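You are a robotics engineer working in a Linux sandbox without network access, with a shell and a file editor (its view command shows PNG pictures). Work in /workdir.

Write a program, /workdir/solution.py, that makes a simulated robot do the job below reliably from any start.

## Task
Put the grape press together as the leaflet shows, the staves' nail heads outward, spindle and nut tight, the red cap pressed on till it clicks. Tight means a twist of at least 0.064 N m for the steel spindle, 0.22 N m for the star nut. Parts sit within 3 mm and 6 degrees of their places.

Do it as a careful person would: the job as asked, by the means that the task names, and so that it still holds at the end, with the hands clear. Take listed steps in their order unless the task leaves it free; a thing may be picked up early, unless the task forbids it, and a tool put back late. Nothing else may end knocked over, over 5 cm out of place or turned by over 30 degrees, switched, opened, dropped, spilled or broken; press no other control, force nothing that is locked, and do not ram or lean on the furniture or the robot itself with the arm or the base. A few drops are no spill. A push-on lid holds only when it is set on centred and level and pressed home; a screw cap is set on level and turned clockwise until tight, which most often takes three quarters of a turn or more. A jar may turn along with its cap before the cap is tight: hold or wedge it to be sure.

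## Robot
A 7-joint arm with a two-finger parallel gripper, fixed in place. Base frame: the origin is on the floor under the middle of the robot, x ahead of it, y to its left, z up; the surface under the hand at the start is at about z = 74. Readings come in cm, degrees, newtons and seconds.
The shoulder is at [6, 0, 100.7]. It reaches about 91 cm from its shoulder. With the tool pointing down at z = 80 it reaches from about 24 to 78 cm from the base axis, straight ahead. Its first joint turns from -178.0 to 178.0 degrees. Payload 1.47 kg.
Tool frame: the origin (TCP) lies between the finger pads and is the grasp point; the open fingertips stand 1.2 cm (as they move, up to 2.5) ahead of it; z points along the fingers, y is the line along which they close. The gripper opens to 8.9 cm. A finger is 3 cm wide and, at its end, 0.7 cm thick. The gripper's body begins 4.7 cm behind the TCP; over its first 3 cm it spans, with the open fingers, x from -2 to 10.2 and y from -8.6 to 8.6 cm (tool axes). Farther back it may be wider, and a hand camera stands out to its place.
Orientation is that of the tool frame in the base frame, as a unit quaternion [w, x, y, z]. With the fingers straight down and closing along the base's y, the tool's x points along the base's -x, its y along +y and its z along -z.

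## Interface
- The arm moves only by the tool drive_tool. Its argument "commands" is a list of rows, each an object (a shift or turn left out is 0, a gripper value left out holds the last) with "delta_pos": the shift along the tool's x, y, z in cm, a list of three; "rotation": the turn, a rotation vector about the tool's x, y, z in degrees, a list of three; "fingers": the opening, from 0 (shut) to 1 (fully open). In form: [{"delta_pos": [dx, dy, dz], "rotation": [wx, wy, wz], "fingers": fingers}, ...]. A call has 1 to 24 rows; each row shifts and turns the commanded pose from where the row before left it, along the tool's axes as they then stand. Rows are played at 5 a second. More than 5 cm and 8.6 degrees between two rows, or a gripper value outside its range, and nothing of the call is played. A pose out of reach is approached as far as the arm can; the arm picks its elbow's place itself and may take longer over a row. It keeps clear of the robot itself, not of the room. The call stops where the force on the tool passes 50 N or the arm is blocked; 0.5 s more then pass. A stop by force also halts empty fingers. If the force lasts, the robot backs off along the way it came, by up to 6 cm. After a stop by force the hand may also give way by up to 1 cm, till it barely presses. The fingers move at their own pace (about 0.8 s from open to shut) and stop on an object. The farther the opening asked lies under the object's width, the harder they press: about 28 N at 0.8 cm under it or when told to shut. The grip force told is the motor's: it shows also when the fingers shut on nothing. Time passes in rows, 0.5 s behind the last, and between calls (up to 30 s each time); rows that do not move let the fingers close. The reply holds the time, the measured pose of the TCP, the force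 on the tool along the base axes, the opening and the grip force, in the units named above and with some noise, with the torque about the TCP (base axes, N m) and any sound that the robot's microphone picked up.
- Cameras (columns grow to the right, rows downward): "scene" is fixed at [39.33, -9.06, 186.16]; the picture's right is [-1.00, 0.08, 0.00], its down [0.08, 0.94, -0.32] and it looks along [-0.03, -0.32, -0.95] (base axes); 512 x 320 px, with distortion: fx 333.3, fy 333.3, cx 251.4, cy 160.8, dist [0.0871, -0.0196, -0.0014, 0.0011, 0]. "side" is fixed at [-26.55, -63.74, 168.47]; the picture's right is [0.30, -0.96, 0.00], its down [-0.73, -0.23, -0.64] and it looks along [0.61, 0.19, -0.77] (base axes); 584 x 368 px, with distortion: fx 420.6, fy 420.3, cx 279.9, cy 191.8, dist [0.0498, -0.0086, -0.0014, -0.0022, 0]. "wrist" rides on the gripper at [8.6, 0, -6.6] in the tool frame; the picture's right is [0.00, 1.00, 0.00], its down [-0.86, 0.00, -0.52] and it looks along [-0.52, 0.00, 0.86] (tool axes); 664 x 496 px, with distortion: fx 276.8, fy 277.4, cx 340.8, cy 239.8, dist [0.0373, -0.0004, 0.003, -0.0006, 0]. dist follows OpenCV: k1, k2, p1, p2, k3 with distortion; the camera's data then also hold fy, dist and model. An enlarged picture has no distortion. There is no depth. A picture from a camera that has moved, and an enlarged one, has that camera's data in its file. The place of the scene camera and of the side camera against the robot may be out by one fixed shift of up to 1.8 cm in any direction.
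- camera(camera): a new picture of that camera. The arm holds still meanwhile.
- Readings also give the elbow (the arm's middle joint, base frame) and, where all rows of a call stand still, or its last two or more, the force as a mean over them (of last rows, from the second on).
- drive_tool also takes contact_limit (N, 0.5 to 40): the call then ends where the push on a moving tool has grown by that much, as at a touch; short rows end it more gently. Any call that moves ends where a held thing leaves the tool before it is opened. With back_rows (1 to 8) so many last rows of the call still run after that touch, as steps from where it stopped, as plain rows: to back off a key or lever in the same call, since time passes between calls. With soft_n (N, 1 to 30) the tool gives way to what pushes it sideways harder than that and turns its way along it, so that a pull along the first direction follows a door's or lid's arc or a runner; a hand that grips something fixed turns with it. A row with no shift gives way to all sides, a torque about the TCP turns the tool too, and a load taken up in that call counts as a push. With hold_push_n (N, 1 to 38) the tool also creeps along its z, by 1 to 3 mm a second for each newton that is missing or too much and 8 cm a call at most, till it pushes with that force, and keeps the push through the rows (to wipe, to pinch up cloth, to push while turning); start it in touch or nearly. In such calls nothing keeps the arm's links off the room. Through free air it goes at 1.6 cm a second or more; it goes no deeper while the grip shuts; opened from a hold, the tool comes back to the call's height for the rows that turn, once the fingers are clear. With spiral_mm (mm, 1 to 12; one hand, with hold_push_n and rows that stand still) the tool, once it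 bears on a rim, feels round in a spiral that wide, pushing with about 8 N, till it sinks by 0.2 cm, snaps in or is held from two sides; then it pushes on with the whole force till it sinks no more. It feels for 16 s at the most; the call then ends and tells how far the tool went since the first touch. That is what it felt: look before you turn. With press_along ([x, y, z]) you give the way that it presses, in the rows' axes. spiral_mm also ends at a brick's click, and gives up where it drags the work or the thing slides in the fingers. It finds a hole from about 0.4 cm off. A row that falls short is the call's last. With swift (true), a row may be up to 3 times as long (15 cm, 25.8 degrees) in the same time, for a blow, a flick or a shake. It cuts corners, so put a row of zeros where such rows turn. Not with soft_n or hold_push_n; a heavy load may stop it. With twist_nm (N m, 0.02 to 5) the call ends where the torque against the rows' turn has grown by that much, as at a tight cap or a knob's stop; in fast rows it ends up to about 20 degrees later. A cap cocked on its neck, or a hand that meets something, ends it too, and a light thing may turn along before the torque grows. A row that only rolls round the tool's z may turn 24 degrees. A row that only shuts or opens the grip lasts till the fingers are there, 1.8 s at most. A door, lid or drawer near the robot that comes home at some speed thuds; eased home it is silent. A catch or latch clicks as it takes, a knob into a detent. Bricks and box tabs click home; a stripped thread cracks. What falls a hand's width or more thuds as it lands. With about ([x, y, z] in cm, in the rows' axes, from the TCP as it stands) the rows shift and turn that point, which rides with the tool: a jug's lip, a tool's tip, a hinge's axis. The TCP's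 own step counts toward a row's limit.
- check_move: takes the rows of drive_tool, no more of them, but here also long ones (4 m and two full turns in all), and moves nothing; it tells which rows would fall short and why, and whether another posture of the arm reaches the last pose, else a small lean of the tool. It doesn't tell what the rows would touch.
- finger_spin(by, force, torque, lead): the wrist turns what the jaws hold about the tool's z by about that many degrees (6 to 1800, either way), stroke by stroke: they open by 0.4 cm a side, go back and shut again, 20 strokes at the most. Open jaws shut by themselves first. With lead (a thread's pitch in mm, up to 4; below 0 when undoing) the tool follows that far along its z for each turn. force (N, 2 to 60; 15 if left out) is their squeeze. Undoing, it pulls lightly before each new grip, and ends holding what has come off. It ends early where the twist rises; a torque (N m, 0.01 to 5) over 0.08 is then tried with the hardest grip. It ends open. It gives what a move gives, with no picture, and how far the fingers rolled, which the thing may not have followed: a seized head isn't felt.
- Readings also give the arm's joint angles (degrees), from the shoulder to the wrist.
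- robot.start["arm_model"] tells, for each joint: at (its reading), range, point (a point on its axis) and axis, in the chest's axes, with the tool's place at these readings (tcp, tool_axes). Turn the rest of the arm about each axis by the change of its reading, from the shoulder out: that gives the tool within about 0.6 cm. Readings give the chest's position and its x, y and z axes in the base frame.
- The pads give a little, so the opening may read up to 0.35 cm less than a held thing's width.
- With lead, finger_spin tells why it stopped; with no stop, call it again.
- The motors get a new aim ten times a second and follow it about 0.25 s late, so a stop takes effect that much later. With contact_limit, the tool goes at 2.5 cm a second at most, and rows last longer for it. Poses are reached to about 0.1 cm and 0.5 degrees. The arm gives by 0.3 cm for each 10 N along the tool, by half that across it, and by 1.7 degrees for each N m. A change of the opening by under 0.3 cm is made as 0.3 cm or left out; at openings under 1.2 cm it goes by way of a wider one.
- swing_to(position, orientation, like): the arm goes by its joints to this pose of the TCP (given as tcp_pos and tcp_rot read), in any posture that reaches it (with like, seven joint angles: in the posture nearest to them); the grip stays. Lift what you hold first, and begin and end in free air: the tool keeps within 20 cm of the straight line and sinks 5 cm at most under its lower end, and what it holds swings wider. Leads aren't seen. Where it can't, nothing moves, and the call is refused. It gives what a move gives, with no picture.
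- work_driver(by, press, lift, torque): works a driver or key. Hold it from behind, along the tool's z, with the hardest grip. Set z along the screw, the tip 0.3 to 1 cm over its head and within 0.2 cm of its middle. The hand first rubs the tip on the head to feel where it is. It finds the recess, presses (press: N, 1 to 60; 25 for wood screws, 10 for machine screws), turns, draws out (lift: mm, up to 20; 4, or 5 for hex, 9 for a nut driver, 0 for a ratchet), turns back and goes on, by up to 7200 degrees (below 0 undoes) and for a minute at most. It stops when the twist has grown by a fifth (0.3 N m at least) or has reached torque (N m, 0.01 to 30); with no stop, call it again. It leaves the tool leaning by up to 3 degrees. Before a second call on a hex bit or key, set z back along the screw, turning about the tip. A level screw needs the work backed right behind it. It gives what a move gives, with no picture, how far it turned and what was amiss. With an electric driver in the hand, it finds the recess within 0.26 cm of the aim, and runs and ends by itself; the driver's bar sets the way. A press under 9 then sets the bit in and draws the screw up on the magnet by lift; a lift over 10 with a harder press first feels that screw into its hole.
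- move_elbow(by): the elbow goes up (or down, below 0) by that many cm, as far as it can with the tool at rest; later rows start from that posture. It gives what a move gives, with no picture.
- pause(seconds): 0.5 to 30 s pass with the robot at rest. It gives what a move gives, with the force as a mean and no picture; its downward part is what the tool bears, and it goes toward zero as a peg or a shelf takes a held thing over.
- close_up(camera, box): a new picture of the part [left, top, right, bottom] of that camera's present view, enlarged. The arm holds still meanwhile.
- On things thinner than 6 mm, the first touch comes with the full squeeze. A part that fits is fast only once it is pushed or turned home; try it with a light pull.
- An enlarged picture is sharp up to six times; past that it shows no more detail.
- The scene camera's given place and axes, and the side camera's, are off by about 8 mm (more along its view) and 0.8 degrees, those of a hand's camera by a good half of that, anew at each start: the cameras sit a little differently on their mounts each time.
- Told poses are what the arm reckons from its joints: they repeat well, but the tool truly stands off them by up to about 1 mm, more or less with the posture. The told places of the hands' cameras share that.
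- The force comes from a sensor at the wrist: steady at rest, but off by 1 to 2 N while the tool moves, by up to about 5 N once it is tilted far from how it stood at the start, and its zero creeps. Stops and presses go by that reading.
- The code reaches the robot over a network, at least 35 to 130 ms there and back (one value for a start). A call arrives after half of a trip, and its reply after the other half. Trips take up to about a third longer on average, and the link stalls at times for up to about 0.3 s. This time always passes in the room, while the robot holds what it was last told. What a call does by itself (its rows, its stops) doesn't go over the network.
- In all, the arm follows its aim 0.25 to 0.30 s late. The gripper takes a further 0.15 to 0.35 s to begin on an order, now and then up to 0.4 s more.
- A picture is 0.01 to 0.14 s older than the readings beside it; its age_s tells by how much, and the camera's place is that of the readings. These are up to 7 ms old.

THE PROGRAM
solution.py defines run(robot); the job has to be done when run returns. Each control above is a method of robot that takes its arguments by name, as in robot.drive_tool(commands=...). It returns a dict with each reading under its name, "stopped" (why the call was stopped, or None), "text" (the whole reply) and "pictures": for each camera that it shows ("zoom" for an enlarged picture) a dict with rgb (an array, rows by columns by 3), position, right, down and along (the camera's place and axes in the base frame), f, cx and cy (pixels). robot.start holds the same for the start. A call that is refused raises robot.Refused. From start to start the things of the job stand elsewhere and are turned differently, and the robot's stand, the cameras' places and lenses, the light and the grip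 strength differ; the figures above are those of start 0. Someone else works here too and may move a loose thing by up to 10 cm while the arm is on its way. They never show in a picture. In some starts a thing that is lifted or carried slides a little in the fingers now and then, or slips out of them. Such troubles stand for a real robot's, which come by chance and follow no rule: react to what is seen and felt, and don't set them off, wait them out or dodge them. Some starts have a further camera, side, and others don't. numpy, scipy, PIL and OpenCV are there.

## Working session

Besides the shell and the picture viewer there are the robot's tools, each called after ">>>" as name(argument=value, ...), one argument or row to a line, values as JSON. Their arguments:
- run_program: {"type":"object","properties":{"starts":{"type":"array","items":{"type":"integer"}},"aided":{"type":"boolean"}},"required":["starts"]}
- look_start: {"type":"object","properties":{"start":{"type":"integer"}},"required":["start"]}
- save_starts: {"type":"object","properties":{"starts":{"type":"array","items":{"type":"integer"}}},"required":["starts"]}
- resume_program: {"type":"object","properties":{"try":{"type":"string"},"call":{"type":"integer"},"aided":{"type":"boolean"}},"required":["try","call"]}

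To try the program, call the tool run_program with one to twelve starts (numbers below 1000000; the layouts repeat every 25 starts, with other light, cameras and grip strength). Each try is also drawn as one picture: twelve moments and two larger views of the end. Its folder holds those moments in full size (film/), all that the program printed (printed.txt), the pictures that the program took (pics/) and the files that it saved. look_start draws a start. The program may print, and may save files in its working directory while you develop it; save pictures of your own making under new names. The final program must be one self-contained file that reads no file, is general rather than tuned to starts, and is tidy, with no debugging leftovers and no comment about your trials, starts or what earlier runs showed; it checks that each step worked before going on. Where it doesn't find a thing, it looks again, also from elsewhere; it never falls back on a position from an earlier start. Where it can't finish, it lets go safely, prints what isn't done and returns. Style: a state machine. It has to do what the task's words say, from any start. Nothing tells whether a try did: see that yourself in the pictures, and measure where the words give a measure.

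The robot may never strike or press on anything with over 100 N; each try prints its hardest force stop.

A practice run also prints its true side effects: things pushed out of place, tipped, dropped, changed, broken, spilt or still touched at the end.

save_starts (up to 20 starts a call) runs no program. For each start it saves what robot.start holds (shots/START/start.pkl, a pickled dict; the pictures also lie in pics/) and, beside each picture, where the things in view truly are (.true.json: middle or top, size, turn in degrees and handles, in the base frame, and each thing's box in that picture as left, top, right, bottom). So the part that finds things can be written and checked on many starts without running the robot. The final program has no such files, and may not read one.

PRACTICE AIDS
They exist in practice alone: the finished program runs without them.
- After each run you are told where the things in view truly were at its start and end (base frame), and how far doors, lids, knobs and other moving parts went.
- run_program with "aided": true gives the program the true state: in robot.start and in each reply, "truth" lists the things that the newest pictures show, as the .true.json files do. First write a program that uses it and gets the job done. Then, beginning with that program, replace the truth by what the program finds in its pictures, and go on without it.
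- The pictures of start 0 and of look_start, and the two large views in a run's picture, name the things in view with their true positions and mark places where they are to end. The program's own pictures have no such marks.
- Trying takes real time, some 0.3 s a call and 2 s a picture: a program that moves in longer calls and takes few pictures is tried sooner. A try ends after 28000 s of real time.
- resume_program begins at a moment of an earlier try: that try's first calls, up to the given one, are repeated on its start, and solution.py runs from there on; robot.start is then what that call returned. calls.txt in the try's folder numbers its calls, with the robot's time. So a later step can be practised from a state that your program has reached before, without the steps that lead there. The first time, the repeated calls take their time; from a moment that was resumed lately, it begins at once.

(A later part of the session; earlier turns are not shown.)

>>> run_program(
  starts=[287,288,289,290,291,292,293,294,295,296,297,301],
)

```text
start 287: the program ran to its end; ended at 1310 s after 709 calls; force stops 0; side effects: none; picture: runs/046_start287/film.png
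truly, at the start (base frame, cm): press pan middle [70.4, 0.7, 78.3], turned -89.0 degrees; oak stave middle [51.0, 28.3, 79.2], turned -89.0 degrees; oak stave middle [56.0, 28.3, 79.2], turned -89.0 degrees; oak stave middle [61.0, 28.4, 79.2], turned -89.0 degrees; oak stave middle [66.0, 28.4, 79.2], turned -89.0 degrees; oak stave middle [71.0, 28.5, 79.2], turned -89.0 degrees; oak stave middle [51.0, 23.3, 79.2], turned -89.0 degrees; oak stave middle [56.0, 23.3, 79.2], turned -89.0 degrees; oak stave middle [61.0, 23.4, 79.2], turned -89.0 degrees; oak stave middle [66.0, 23.4, 79.2], turned -89.0 degrees; oak stave middle [71.0, 23.5, 79.2], turned -89.0 degrees; drain grid middle [74.7, -30.0, 75.7], turned -94.0 degrees; iron hoop middle [47.7, 5.7, 74.7], turned -88.0 degrees; pressing board middle [62.0, -33.2, 78.0], turned 48.0 degrees; pressing board middle [63.9, -44.0, 78.0], turned -167.0 degrees; thrust plate middle [52.3, -13.9, 74.5], turned -119.0 degrees
truly, at the end (base frame, cm): press pan middle [67.6, 0.8, 78.3], turned -88.0 degrees; oak stave middle [72.0, 9.2, 85.4], turned 128.0 degrees; oak stave middle [69.1, 11.3, 85.4], turned 164.0 degrees; oak stave middle [65.5, 11.1, 85.4], turned -160.0 degrees; oak stave middle [62.7, 9.0, 85.4], turned -124.0 degrees; oak stave middle [61.6, 5.6, 85.4], turned -88.0 degrees; oak stave middle [73.2, 5.9, 85.4], turned 92.0 degrees; oak stave middle [72.2, 2.4, 85.4], turned 56.0 degrees; oak stave middle [69.4, 0.2, 85.4], turned 19.0 degrees; oak stave middle [65.8, 0.1, 85.4], turned -16.0 degrees; oak stave middle [62.8, 2.2, 85.4], turned -53.0 degrees; drain grid middle [67.5, 5.7, 82.7], turned -66.0 degrees; iron hoop middle [67.4, 5.6, 88.9], turned -89.0 degrees; pressing board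 middle [70.1, 5.8, 86.6], turned -89.0 degrees; pressing board middle [64.8, 5.6, 86.6], turned 91.0 degrees; thrust plate middle [67.5, 5.7, 91.1], turned -107.0 degrees
Trouble in 'grasp': the fingers missed the drain grid
Trouble in 'carry': it slipped out of the fingers
The press is put together.

start 288: the program ran to its end; ended at 1025 s after 578 calls; force stops 0; side effects: none; picture: runs/046_start288/film.png
truly, at the start (base frame, cm): press pan middle [59.6, -12.7, 78.3], turned -102.0 degrees; oak stave middle [42.7, 17.6, 79.2], turned -89.0 degrees; oak stave middle [47.7, 17.7, 79.2], turned -89.0 degrees; oak stave middle [52.7, 17.8, 79.2], turned -89.0 degrees; oak stave middle [57.7, 17.8, 79.2], turned -89.0 degrees; oak stave middle [62.7, 17.9, 79.2], turned -89.0 degrees; oak stave middle [42.8, 12.6, 79.2], turned -89.0 degrees; oak stave middle [47.8, 12.7, 79.2], turned -89.0 degrees; oak stave middle [52.8, 12.8, 79.2], turned -89.0 degrees; oak stave middle [57.8, 12.8, 79.2], turned -89.0 degrees; oak stave middle [62.8, 12.9, 79.2], turned -89.0 degrees; drain grid middle [69.5, -38.1, 75.7], turned 169.0 degrees; iron hoop middle [37.7, -2.1, 74.7], turned -89.0 degrees; pressing board middle [51.0, -36.5, 78.0], turned -88.0 degrees; pressing board middle [67.0, -56.1, 78.0], turned -28.0 degrees; thrust plate middle [39.5, -22.3, 74.5], turned 10.0 degrees
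truly, at the end (base frame, cm): press pan middle [59.6, -12.7, 78.3], turned -102.0 degrees; oak stave middle [65.9, -5.5, 85.4], turned 114.0 degrees; oak stave middle [63.5, -2.9, 85.4], turned 150.0 degrees; oak stave middle [60.0, -2.1, 85.4], turned -173.0 degrees; oak stave middle [56.7, -3.6, 85.4], turned -138.0 degrees; oak stave middle [54.9, -6.7, 85.4], turned -102.0 degrees; oak stave middle [66.3, -9.1, 85.4], turned 78.0 degrees; oak stave middle [64.5, -12.2, 85.4], turned 42.0 degrees; oak stave middle [61.2, -13.7, 85.4], turned 6.0 degrees; oak stave middle [57.7, -12.9, 85.4], turned -30.0 degrees; oak stave middle [55.3, -10.2, 85.4], turned -66.0 degrees; drain grid middle [60.6, -7.9, 82.7], turned 180.0 degrees; iron hoop middle [60.6, -7.9, 88.9], turned 78.0 degrees; pressing board middle [63.3, -8.4, 86.6], turned -102.0 degrees; pressing board middle [58.0, -7.3, 86.6], turned 78.0 degrees; thrust plate middle [60.6, -7.9, 91.1], turned 28.0 degrees
The press is put together.

start 289: the program ran to its end; ended at 1178 s after 661 calls; force stops 0; side effects: none; picture: runs/046_start289/film.png
truly, at the start (base frame, cm): press pan middle [54.0, 44.0, 78.3], turned -44.0 degrees; oak stave middle [16.3, 50.0, 79.2], turned -42.0 degrees; oak stave middle [19.7, 53.7, 79.2], turned -42.0 degrees; oak stave middle [23.0, 57.4, 79.2], turned -42.0 degrees; oak stave middle [26.4, 61.2, 79.2], turned -42.0 degrees; oak stave middle [29.7, 64.9, 79.2], turned -42.0 degrees; oak stave middle [20.0, 46.7, 79.2], turned -42.0 degrees; oak stave middle [23.4, 50.4, 79.2], turned -42.0 degrees; oak stave middle [26.7, 54.1, 79.2], turned -42.0 degrees; oak stave middle [30.1, 57.8, 79.2], turned -42.0 degrees; oak stave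 middle [33.4, 61.5, 79.2], turned -42.0 degrees; drain grid middle [74.3, 30.6, 75.7], turned -60.0 degrees; iron hoop middle [34.1, 35.1, 74.7], turned -46.0 degrees; pressing board middle [68.1, 21.9, 78.0], turned -49.0 degrees; pressing board middle [84.1, 11.9, 78.0], turned 76.0 degrees; thrust plate middle [49.1, 18.6, 74.5], turned 118.0 degrees
truly, at the end (base frame, cm): press pan middle [51.8, 41.8, 78.3], turned -43.0 degrees; oak stave middle [49.0, 50.9, 85.4], turned 174.0 degrees; oak stave middle [45.5, 50.2, 85.4], turned -151.0 degrees; oak stave middle [43.0, 47.6, 85.4], turned -115.0 degrees; oak stave middle [42.5, 44.0, 85.4], turned -78.0 degrees; oak stave middle [44.3, 40.9, 85.4], turned -43.0 degrees; oak stave middle [52.2, 49.3, 85.4], turned 136.0 degrees; oak stave middle [53.9, 46.2, 85.4], turned 100.0 degrees; oak stave middle [53.5, 42.6, 85.4], turned 65.0 degrees; oak stave middle [51.0, 40.0, 85.4], turned 29.0 degrees; oak stave middle [47.5, 39.4, 85.4], turned -7.0 degrees; drain grid middle [48.2, 45.1, 82.7], turned -26.0 degrees; iron hoop middle [48.2, 45.2, 88.9], turned -43.0 degrees; pressing board middle [50.2, 47.1, 86.6], turned -43.0 degrees; pressing board middle [46.3, 43.2, 86.6], turned 137.0 degrees; thrust plate middle [48.3, 45.1, 91.1], turned 135.0 degrees
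The press is put together.

start 290: the program ran to its end; ended at 1213 s after 679 calls; force stops 0; side effects: none; picture: runs/046_start290/film.png
truly, at the start (base frame, cm): press pan middle [31.0, 49.7, 78.3], turned -43.0 degrees; oak stave middle [-2.4, 57.3, 79.2], turned -51.0 degrees; oak stave middle [1.4, 60.5, 79.2], turned -51.0 degrees; oak stave middle [5.3, 63.6, 79.2], turned -51.0 degrees; oak stave middle [9.2, 66.8, 79.2], turned -51.0 degrees; oak stave middle [13.0, 70.0, 79.2], turned -51.0 degrees; oak stave middle [0.7, 53.4, 79.2], turned -51.0 degrees; oak stave middle [4.6, 56.6, 79.2], turned -51.0 degrees; oak stave middle [8.5, 59.8, 79.2], turned -51.0 degrees; oak stave middle [12.3, 62.9, 79.2], turned -51.0 degrees; oak stave middle [16.2, 66.1, 79.2], turned -51.0 degrees; drain grid middle [53.0, 39.5, 75.7], turned -30.0 degrees; iron hoop middle [13.8, 38.3, 74.7], turned -42.0 degrees; pressing board middle [47.7, 4.6, 78.0], turned -162.0 degrees; pressing board middle [60.2, 29.5, 78.0], turned 60.0 degrees; thrust plate middle [29.1, 28.9, 74.5], turned -50.0 degrees
truly, at the end (base frame, cm): press pan middle [31.0, 49.7, 78.3], turned -43.0 degrees; oak stave middle [24.7, 58.1, 85.4], turned -151.0 degrees; oak stave middle [22.2, 55.5, 85.4], turned -115.0 degrees; oak stave middle [21.8, 52.0, 85.4], turned -79.0 degrees; oak stave middle [30.3, 48.0, 85.4], turned 29.0 degrees; oak stave middle [26.7, 47.3, 85.4], turned -7.0 degrees; oak stave middle [28.2, 58.8, 85.4], turned 173.0 degrees; oak stave middle [31.5, 57.3, 85.4], turned 137.0 degrees; oak stave middle [33.2, 54.2, 85.4], turned 101.0 degrees; oak stave middle [32.7, 50.6, 85.4], turned 65.0 degrees; oak stave middle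 [23.5, 48.8, 85.4], turned -43.0 degrees; drain grid middle [27.4, 53.0, 82.7], turned -10.0 degrees; iron hoop middle [27.4, 53.0, 88.9], turned -43.0 degrees; pressing board middle [29.3, 55.1, 86.6], turned -43.0 degrees; pressing board middle [25.6, 51.2, 86.6], turned 137.0 degrees; thrust plate middle [27.4, 53.1, 91.1], turned -53.0 degrees
Trouble in 'grasp': the fingers missed the cap
The press is put together.

start 291: the program ran to its end; ended at 1040 s after 575 calls; force stops 0; side effects: none; picture: runs/046_start291/film.png
truly, at the start (base frame, cm): press pan middle [66.0, -0.5, 78.3], turned -89.0 degrees; oak stave middle [44.7, 27.8, 79.2], turned -87.0 degrees; oak stave middle [49.7, 28.1, 79.2], turned -87.0 degrees; oak stave middle [54.7, 28.4, 79.2], turned -87.0 degrees; oak stave middle [59.7, 28.7, 79.2], turned -87.0 degrees; oak stave middle [64.6, 29.0, 79.2], turned -87.0 degrees; oak stave middle [45.0, 22.8, 79.2], turned -87.0 degrees; oak stave middle [50.0, 23.1, 79.2], turned -87.0 degrees; oak stave middle [55.0, 23.4, 79.2], turned -87.0 degrees; oak stave middle [60.0, 23.7, 79.2], turned -87.0 degrees; oak stave middle [64.9, 24.0, 79.2], turned -87.0 degrees; drain grid middle [67.3, -23.0, 75.7], turned -174.0 degrees; iron hoop middle [43.3, 6.2, 74.7], turned -86.0 degrees; pressing board middle [54.9, -30.0, 78.0], turned -73.0 degrees; pressing board middle [65.8, -39.5, 78.0], turned 8.0 degrees; thrust plate middle [48.6, -9.4, 74.5], turned -108.0 degrees
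truly, at the end (base frame, cm): press pan middle [66.0, -0.5, 78.3], turned -89.0 degrees; oak stave middle [70.6, 7.9, 85.4], turned 127.0 degrees; oak stave middle [67.6, 9.9, 85.4], turned 163.0 degrees; oak stave middle [64.1, 9.8, 85.4], turned -161.0 degrees; oak stave middle [61.2, 7.7, 85.4], turned -125.0 degrees; oak stave middle [60.1, 4.3, 85.4], turned -89.0 degrees; oak stave middle [71.8, 4.4, 85.4], turned 91.0 degrees; oak stave middle [70.7, 1.0, 85.4], turned 55.0 degrees; oak stave middle [67.8, -1.1, 85.4], turned 19.0 degrees; oak stave middle [64.2, -1.1, 85.4], turned -17.0 degrees; oak stave middle [61.3, 0.9, 85.4], turned -53.0 degrees; drain grid middle [65.9, 4.4, 82.7], turned -142.0 degrees; iron hoop middle [65.9, 4.3, 88.9], turned -89.0 degrees; pressing board middle [68.7, 4.4, 86.6], turned -89.0 degrees; pressing board middle [63.3, 4.3, 86.6], turned 91.0 degrees; thrust plate middle [66.0, 4.4, 91.1], turned -97.0 degrees
The press is put together.

start 292: the program ran to its end; ended at 1036 s after 600 calls; force stops 0; side effects: none; picture: runs/046_start292/film.png
truly, at the start (base frame, cm): press pan middle [64.3, -8.7, 78.3], turned -83.0 degrees; oak stave middle [58.0, 23.2, 79.2], turned -93.0 degrees; oak stave middle [63.0, 22.9, 79.2], turned -93.0 degrees; oak stave middle [68.0, 22.7, 79.2], turned -93.0 degrees; oak stave middle [73.0, 22.4, 79.2], turned -93.0 degrees; oak stave middle [78.0, 22.2, 79.2], turned -93.0 degrees; oak stave middle [57.7, 18.2, 79.2], turned -93.0 degrees; oak stave middle [62.7, 17.9, 79.2], turned -93.0 degrees; oak stave middle [67.7, 17.7, 79.2], turned -93.0 degrees; oak stave middle [72.7, 17.4, 79.2], turned -93.0 degrees; oak stave middle [77.7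, 17.2, 79.2], turned -93.0 degrees; drain grid middle [70.7, -35.2, 75.7], turned 44.0 degrees; iron hoop middle [41.8, 2.3, 74.7], turned -88.0 degrees; pressing board middle [54.0, -31.8, 78.0], turned 173.0 degrees; pressing board middle [64.5, -52.5, 78.0], turned 66.0 degrees; thrust plate middle [45.7, -21.0, 74.5], turned -44.0 degrees
truly, at the end (base frame, cm): press pan middle [64.3, -8.7, 78.3], turned -83.0 degrees; oak stave middle [68.8, -6.7, 85.4], turned 61.0 degrees; oak stave middle [66.2, -9.1, 85.4], turned 25.0 degrees; oak stave middle [62.6, -9.5, 85.4], turned -11.0 degrees; oak stave middle [59.5, -7.8, 85.4], turned -47.0 degrees; oak stave middle [57.9, -4.5, 85.4], turned -83.0 degrees; oak stave middle [69.5, -3.2, 85.4], turned 97.0 degrees; oak stave middle [68.0, 0.1, 85.4], turned 133.0 degrees; oak stave middle [64.9, 1.8, 85.4], turned 169.0 degrees; oak stave middle [61.3, 1.4, 85.4], turned -155.0 degrees; oak stave middle [58.6, -1.0, 85.4], turned -119.0 degrees; drain grid middle [63.7, -3.8, 82.7], turned 80.0 degrees; iron hoop middle [63.8, -3.9, 88.9], turned 96.0 degrees; pressing board middle [66.5, -3.4, 86.6], turned -83.0 degrees; pressing board middle [61.0, -4.2, 86.6], turned 97.0 degrees; thrust plate middle [63.8, -3.8, 91.1], turned -7.0 degrees
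The press is put together.

start 293: the program ran to its end; ended at 1074 s after 628 calls; force stops 0; side effects: none; picture: runs/046_start293/film.png
truly, at the start (base frame, cm): press pan middle [65.5, -16.0, 78.3], turned -89.0 degrees; oak stave middle [45.3, 12.1, 79.2], turned -88.0 degrees; oak stave middle [50.3, 12.2, 79.2], turned -88.0 degrees; oak stave middle [55.3, 12.4, 79.2], turned -88.0 degrees; oak stave middle [60.3, 12.6, 79.2], turned -88.0 degrees; oak stave middle [65.3, 12.7, 79.2], turned -88.0 degrees; oak stave middle [45.5, 7.1, 79.2], turned -88.0 degrees; oak stave middle [50.5, 7.2, 79.2], turned -88.0 degrees; oak stave middle [55.5, 7.4, 79.2], turned -88.0 degrees; oak stave middle [60.5, 7.6, 79.2], turned -88.0 degrees; oak stave middle [65.5, 7.7, 79.2], turned -88.0 degrees; drain grid middle [63.4, -45.8, 75.7], turned 2.0 degrees; iron hoop middle [42.8, -9.7, 74.7], turned -85.0 degrees; pressing board middle [50.6, -39.8, 78.0], turned -76.0 degrees; pressing board middle [68.4, -60.9, 78.0], turned 128.0 degrees; thrust plate middle [47.3, -26.5, 74.5], turned -32.0 degrees
truly, at the end (base frame, cm): press pan middle [65.5, -16.0, 78.3], turned -89.0 degrees; oak stave middle [70.2, -14.4, 85.4], turned 54.0 degrees; oak stave middle [67.3, -16.5, 85.4], turned 19.0 degrees; oak stave middle [63.7, -16.6, 85.4], turned -17.0 degrees; oak stave middle [60.8, -14.5, 85.4], turned -54.0 degrees; oak stave middle [59.7, -11.1, 85.4], turned -90.0 degrees; oak stave middle [71.3, -11.0, 85.4], turned 91.0 degrees; oak stave middle [70.1, -7.6, 85.4], turned 127.0 degrees; oak stave middle [67.2, -5.6, 85.4], turned 163.0 degrees; oak stave middle [63.6, -5.6, 85.4], turned -162.0 degrees; oak stave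 middle [60.7, -7.7, 85.4], turned -126.0 degrees; drain grid middle [65.5, -11.0, 82.7], turned 13.0 degrees; iron hoop middle [65.5, -11.2, 88.9], turned -89.0 degrees; pressing board middle [68.2, -11.1, 86.6], turned -90.0 degrees; pressing board middle [62.9, -11.1, 86.6], turned 91.0 degrees; thrust plate middle [65.5, -11.1, 91.1], turned 0.0 degrees
Trouble in 'carry': it slipped out of the fingers
The press is put together.

start 294: the program ran to its end; ended at 1200 s after 669 calls; force stops 0; side effects: none; picture: runs/046_start294/film.png
truly, at the start (base frame, cm): press pan middle [69.9, 0.4, 78.3], turned -104.0 degrees; oak stave middle [48.9, 28.6, 79.2], turned -94.0 degrees; oak stave middle [53.9, 28.2, 79.2], turned -94.0 degrees; oak stave middle [58.9, 27.9, 79.2], turned -94.0 degrees; oak stave middle [63.9, 27.6, 79.2], turned -94.0 degrees; oak stave middle [68.9, 27.2, 79.2], turned -94.0 degrees; oak stave middle [48.6, 23.6, 79.2], turned -94.0 degrees; oak stave middle [53.6, 23.2, 79.2], turned -94.0 degrees; oak stave middle [58.6, 22.9, 79.2], turned -94.0 degrees; oak stave middle [63.6, 22.6, 79.2], turned -94.0 degrees; oak stave middle [68.6, 22.2, 79.2], turned -94.0 degrees; drain grid middle [76.9, -25.4, 75.7], turned 22.0 degrees; iron hoop middle [48.0, 6.5, 74.7], turned -93.0 degrees; pressing board middle [61.8, -27.6, 78.0], turned -121.0 degrees; pressing board middle [65.1, -37.8, 78.0], turned -4.0 degrees; thrust plate middle [44.1, -12.4, 74.5], turned 100.0 degrees
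truly, at the end (base frame, cm): press pan middle [66.3, 0.1, 78.3], turned -105.0 degrees; oak stave middle [73.2, 3.3, 85.4], turned 74.0 degrees; oak stave middle [71.2, 0.3, 85.4], turned 39.0 degrees; oak stave middle [67.9, -1.0, 85.4], turned 3.0 degrees; oak stave middle [64.4, 0.0, 85.4], turned -33.0 degrees; oak stave middle [62.1, 2.8, 85.4], turned -69.0 degrees; oak stave middle [73.0, 6.9, 85.4], turned 111.0 degrees; oak stave middle [70.8, 9.7, 85.4], turned 147.0 degrees; oak stave middle [67.3, 10.6, 85.4], turned -177.0 degrees; oak stave middle [63.9, 9.3, 85.4], turned -141.0 degrees; oak stave middle [62.0, 6.3, 85.4], turned -105.0 degrees; drain grid middle [67.7, 4.8, 82.7], turned 39.0 degrees; iron hoop middle [67.6, 4.9, 88.9], turned -106.0 degrees; pressing board middle [70.1, 4.1, 86.6], turned -105.0 degrees; pressing board middle [65.0, 5.6, 86.6], turned 75.0 degrees; thrust plate middle [67.5, 4.9, 91.1], turned 136.0 degrees
Trouble in 'grasp': it slipped out of the fingers
Trouble in 'carry': it slipped out of the fingers
The press is put together.

start 295: the program ran to its end; ended at 1081 s after 614 calls; force stops 0; side effects: none; picture: runs/046_start295/film.png
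truly, at the start (base frame, cm): press pan middle [49.8, 42.0, 78.3], turned -50.0 degrees; oak stave middle [14.4, 50.6, 79.2], turned -41.0 degrees; oak stave middle [17.7, 54.4, 79.2], turned -41.0 degrees; oak stave middle [21.0, 58.2, 79.2], turned -41.0 degrees; oak stave middle [24.2, 61.9, 79.2], turned -41.0 degrees; oak stave middle [27.5, 65.7, 79.2], turned -41.0 degrees; oak stave middle [18.2, 47.3, 79.2], turned -41.0 degrees; oak stave middle [21.5, 51.1, 79.2], turned -41.0 degrees; oak stave middle [24.7, 54.9, 79.2], turned -41.0 degrees; oak stave middle [28.0, 58.7, 79.2], turned -41.0 degrees; oak stave middle [31.3, 62.5, 79.2], turned -41.0 degrees; drain grid middle [71.0, 27.5, 75.7], turned -58.0 degrees; iron hoop middle [27.6, 32.1, 74.7], turned 160.0 degrees; pressing board middle [56.6, 16.7, 78.0], turned -56.0 degrees; pressing board middle [82.1, 17.5, 78.0], turned -22.0 degrees; thrust plate middle [43.2, 18.0, 74.5], turned 155.0 degrees
truly, at the end (base frame, cm): press pan middle [49.8, 42.0, 78.3], turned -50.0 degrees; oak stave middle [48.0, 51.4, 85.4], turned 166.0 degrees; oak stave middle [44.4, 51.1, 85.4], turned -158.0 degrees; oak stave middle [41.7, 48.8, 85.4], turned -122.0 degrees; oak stave middle [40.8, 45.3, 85.4], turned -85.0 degrees; oak stave middle [42.2, 42.0, 85.4], turned -50.0 degrees; oak stave middle [51.1, 49.5, 85.4], turned 130.0 degrees; oak stave middle [52.4, 46.1, 85.4], turned 94.0 degrees; oak stave middle [51.6, 42.7, 85.4], turned 58.0 degrees; oak stave middle [48.8, 40.4, 85.4], turned 23.0 degrees; oak stave middle [45.3, 40.1, 85.4], turned -14.0 degrees; drain grid middle [46.6, 45.8, 82.7], turned -48.0 degrees; iron hoop middle [46.5, 45.8, 88.9], turned -50.0 degrees; pressing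 board middle [48.7, 47.6, 86.6], turned -50.0 degrees; pressing board middle [44.6, 44.1, 86.6], turned 130.0 degrees; thrust plate middle [46.7, 45.7, 91.1], turned 165.0 degrees
The press is put together.

start 296: the program ran to its end; ended at 1081 s after 618 calls; force stops 0; side effects: none; picture: runs/046_start296/film.png
truly, at the start (base frame, cm): press pan middle [37.4, 54.2, 78.3], turned -44.0 degrees; oak stave middle [3.8, 63.9, 79.2], turned -44.0 degrees; oak stave middle [7.3, 67.4, 79.2], turned -44.0 degrees; oak stave middle [10.8, 71.0, 79.2], turned -44.0 degrees; oak stave middle [14.3, 74.6, 79.2], turned -44.0 degrees; oak stave middle [17.8, 78.1, 79.2], turned -44.0 degrees; oak stave middle [7.4, 60.4, 79.2], turned -44.0 degrees; oak stave middle [10.9, 63.9, 79.2], turned -44.0 degrees; oak stave middle [14.4, 67.5, 79.2], turned -44.0 degrees; oak stave middle [17.9, 71.1, 79.2], turned -44.0 degrees; oak stave middle [21.4, 74.6, 79.2], turned -44.0 degrees; drain grid middle [56.0, 42.1, 75.7], turned 45.0 degrees; iron hoop middle [16.0, 47.5, 74.7], turned -38.0 degrees; pressing board middle [52.4, 12.9, 78.0], turned -117.0 degrees; pressing board middle [67.7, 29.2, 78.0], turned 85.0 degrees; thrust plate middle [29.5, 35.3, 74.5], turned -66.0 degrees
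truly, at the end (base frame, cm): press pan middle [36.1, 52.2, 78.3], turned -45.0 degrees; oak stave middle [36.8, 59.8, 85.4], turned 135.0 degrees; oak stave middle [38.4, 56.6, 85.4], turned 99.0 degrees; oak stave middle [37.8, 53.1, 85.4], turned 63.0 degrees; oak stave middle [35.3, 50.6, 85.4], turned 27.0 degrees; oak stave middle [31.8, 50.0, 85.4], turned -9.0 degrees; oak stave middle [33.6, 61.4, 85.4], turned 171.0 degrees; oak stave middle [30.0, 60.9, 85.4], turned -153.0 degrees; oak stave middle [27.5, 58.3, 85.4], turned -117.0 degrees; oak stave middle [26.9, 54.8, 85.4], turned -81.0 degrees; oak stave middle [28.6, 51.6, 85.4], turned -45.0 degrees; drain grid middle [32.7, 55.7, 82.7], turned 60.0 degrees; iron hoop middle [32.7, 55.7, 88.9], turned -45.0 degrees; pressing board middle [34.5, 57.7, 86.6], turned -45.0 degrees; pressing board middle [30.7, 53.8, 86.6], turned 135.0 degrees; thrust plate middle [32.6, 55.7, 91.1], turned -70.0 degrees
The press is put together.

start 297: the program ran to its end; ended at 1448 s after 791 calls; force stops 0; side effects: none; picture: runs/046_start297/film.png
truly, at the start (base frame, cm): press pan middle [70.0, 1.6, 78.3], turned 89.0 degrees; oak stave middle [50.3, 27.5, 79.2], turned -89.0 degrees; oak stave middle [55.3, 27.6, 79.2], turned -89.0 degrees; oak stave middle [60.3, 27.7, 79.2], turned -89.0 degrees; oak stave middle [65.3, 27.7, 79.2], turned -89.0 degrees; oak stave middle [70.3, 27.8, 79.2], turned -89.0 degrees; oak stave middle [50.4, 22.5, 79.2], turned -89.0 degrees; oak stave middle [55.4, 22.6, 79.2], turned -89.0 degrees; oak stave middle [60.4, 22.7, 79.2], turned -89.0 degrees; oak stave middle [65.4, 22.7, 79.2], turned -89.0 degrees; oak stave middle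 [70.4, 22.8, 79.2], turned -89.0 degrees; drain grid middle [72.4, -27.2, 75.7], turned -113.0 degrees; iron hoop middle [47.6, 6.8, 74.7], turned -81.0 degrees; pressing board middle [59.2, -29.0, 78.0], turned 94.0 degrees; pressing board middle [70.6, -46.8, 78.0], turned -24.0 degrees; thrust plate middle [43.9, -16.2, 74.5], turned -8.0 degrees
truly, at the end (base frame, cm): press pan middle [67.9, 1.6, 78.3], turned 89.0 degrees; oak stave middle [72.4, -6.9, 85.4], turned 53.0 degrees; oak stave middle [69.4, -8.9, 85.4], turned 15.0 degrees; oak stave middle [65.8, -8.8, 85.4], turned -19.0 degrees; oak stave middle [63.0, -6.6, 85.4], turned -55.0 degrees; oak stave middle [61.9, -3.2, 85.4], turned -92.0 degrees; oak stave middle [73.6, -3.5, 85.4], turned 89.0 degrees; oak stave middle [72.5, 0.0, 85.4], turned 125.0 degrees; oak stave middle [69.7, 2.2, 85.4], turned 161.0 degrees; oak stave middle [66.1, 2.2, 85.4], turned -164.0 degrees; oak stave middle [63.1, 0.2, 85.4], turned -127.0 degrees; drain grid middle [67.8, -3.3, 82.7], turned -84.0 degrees; iron hoop middle [67.8, -3.4, 88.9], turned -91.0 degrees; pressing board middle [70.5, -3.4, 86.6], turned -91.0 degrees; pressing board middle [65.0, -3.2, 86.6], turned 88.0 degrees; thrust plate middle [67.8, -3.3, 91.1], turned 20.0 degrees
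Trouble in 'carry': it slipped out of the fingers
Trouble in 'grasp': it slipped out of the fingers
Trouble in 'carry': it slipped out of the fingers
Trouble in 'carry': it slipped out of the fingers
The press is put together.

start 301: the program ran to its end; ended at 1800 s after 906 calls; force stops 0; side effects: none; picture: runs/046_start301/film.png
truly, at the start (base frame, cm): press pan middle [58.0, 45.8, 78.3], turned -50.0 degrees; oak stave middle [20.7, 54.4, 79.2], turned -27.0 degrees; oak stave middle [23.0, 58.8, 79.2], turned -27.0 degrees; oak stave middle [25.3, 63.2, 79.2], turned -27.0 degrees; oak stave middle [27.6, 67.7, 79.2], turned -27.0 degrees; oak stave middle [29.9, 72.1, 79.2], turned -27.0 degrees; oak stave middle [25.1, 52.1, 79.2], turned -27.0 degrees; oak stave middle [27.4, 56.5, 79.2], turned -27.0 degrees; oak stave middle [29.7, 60.9, 79.2], turned -27.0 degrees; oak stave middle [32.0, 65.4, 79.2], turned -27.0 degrees; oak stave middle [34.3, 69.8, 79.2], turned -27.0 degrees; drain grid middle [81.8, 34.7, 75.7], turned -44.0 degrees; iron hoop middle [35.6, 39.4, 74.7], turned -48.0 degrees; pressing board middle [69.9, 19.9, 78.0], turned -34.0 degrees; pressing board middle [88.3, 19.7, 78.0], turned 31.0 degrees; thrust plate middle [49.7, 31.0, 74.5], turned -53.0 degrees
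truly, at the end (base frame, cm): press pan middle [52.8, 40.5, 78.3], turned -48.0 degrees; oak stave middle [50.7, 49.9, 85.4], turned 167.0 degrees; oak stave middle [47.2, 49.5, 85.4], turned -157.0 degrees; oak stave middle [44.5, 47.2, 85.4], turned -120.0 degrees; oak stave middle [43.7, 43.6, 85.4], turned -84.0 degrees; oak stave middle [45.2, 40.3, 85.4], turned -48.0 degrees; oak stave middle [53.9, 48.1, 85.4], turned 132.0 degrees; oak stave middle [55.3, 44.7, 85.4], turned 96.0 degrees; oak stave middle [54.5, 41.3, 85.4], turned 60.0 degrees; oak stave middle [51.8, 38.9, 85.4], turned 24.0 degrees; oak stave middle [48.2, 38.5, 85.4], turned -13.0 degrees; drain grid middle [49.5, 44.3, 82.7], turned -33.0 degrees; iron hoop middle [49.6, 44.2, 88.9], turned -48.0 degrees; pressing board middle [51.6, 46.1, 86.6], turned -48.0 degrees; pressing board middle [47.4, 42.4, 86.6], turned 131.0 degrees; thrust plate middle [49.5, 44.2, 91.1], turned -43.0 degrees
Trouble in 'carry': it slipped out of the fingers
Trouble in 'carry': it slipped out of the fingers
The press is put together.
```

```bash
cd /workdir; cat dev/endm.py; python dev/endm.py 046; ls tmp/end*.png; cat runs/046_start301/printed.txt
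```

```text
import sys,glob,os,cv2,numpy as np
run=sys.argv[1]; ds=sorted(glob.glob(f'/workdir/runs/{run}_start*'))
for part in range(0,len(ds),6):
    rows=[]
    for d in ds[part:part+6]:
        fs=sorted(glob.glob(d+'/pics/*_wrist.png'),key=lambda f:int(os.path.basename(f).split('_')[0]))[-3:]
        ims=[cv2.imread(f)[0:340,130:530] for f in fs]
        for im in ims: cv2.putText(im,d[-3:],(5,22),0,.7,(0,255,255),2)
        rows.append(np.hstack(ims))
    while len(rows)<6: rows.append(np.zeros_like(rows[0]))
    m=np.hstack([np.vstack(rows[:3]),np.vstack(rows[3:])])
    cv2.imwrite(f'/workdir/tmp/end{part//6}.png',cv2.resize(m,None,fx=.8,fy=.8,interpolation=cv2.INTER_AREA))
tmp/end0.png
tmp/end1.png
Trouble in 'carry': it slipped out of the fingers
Trouble in 'carry': it slipped out of the fingers
The press is put together.
```

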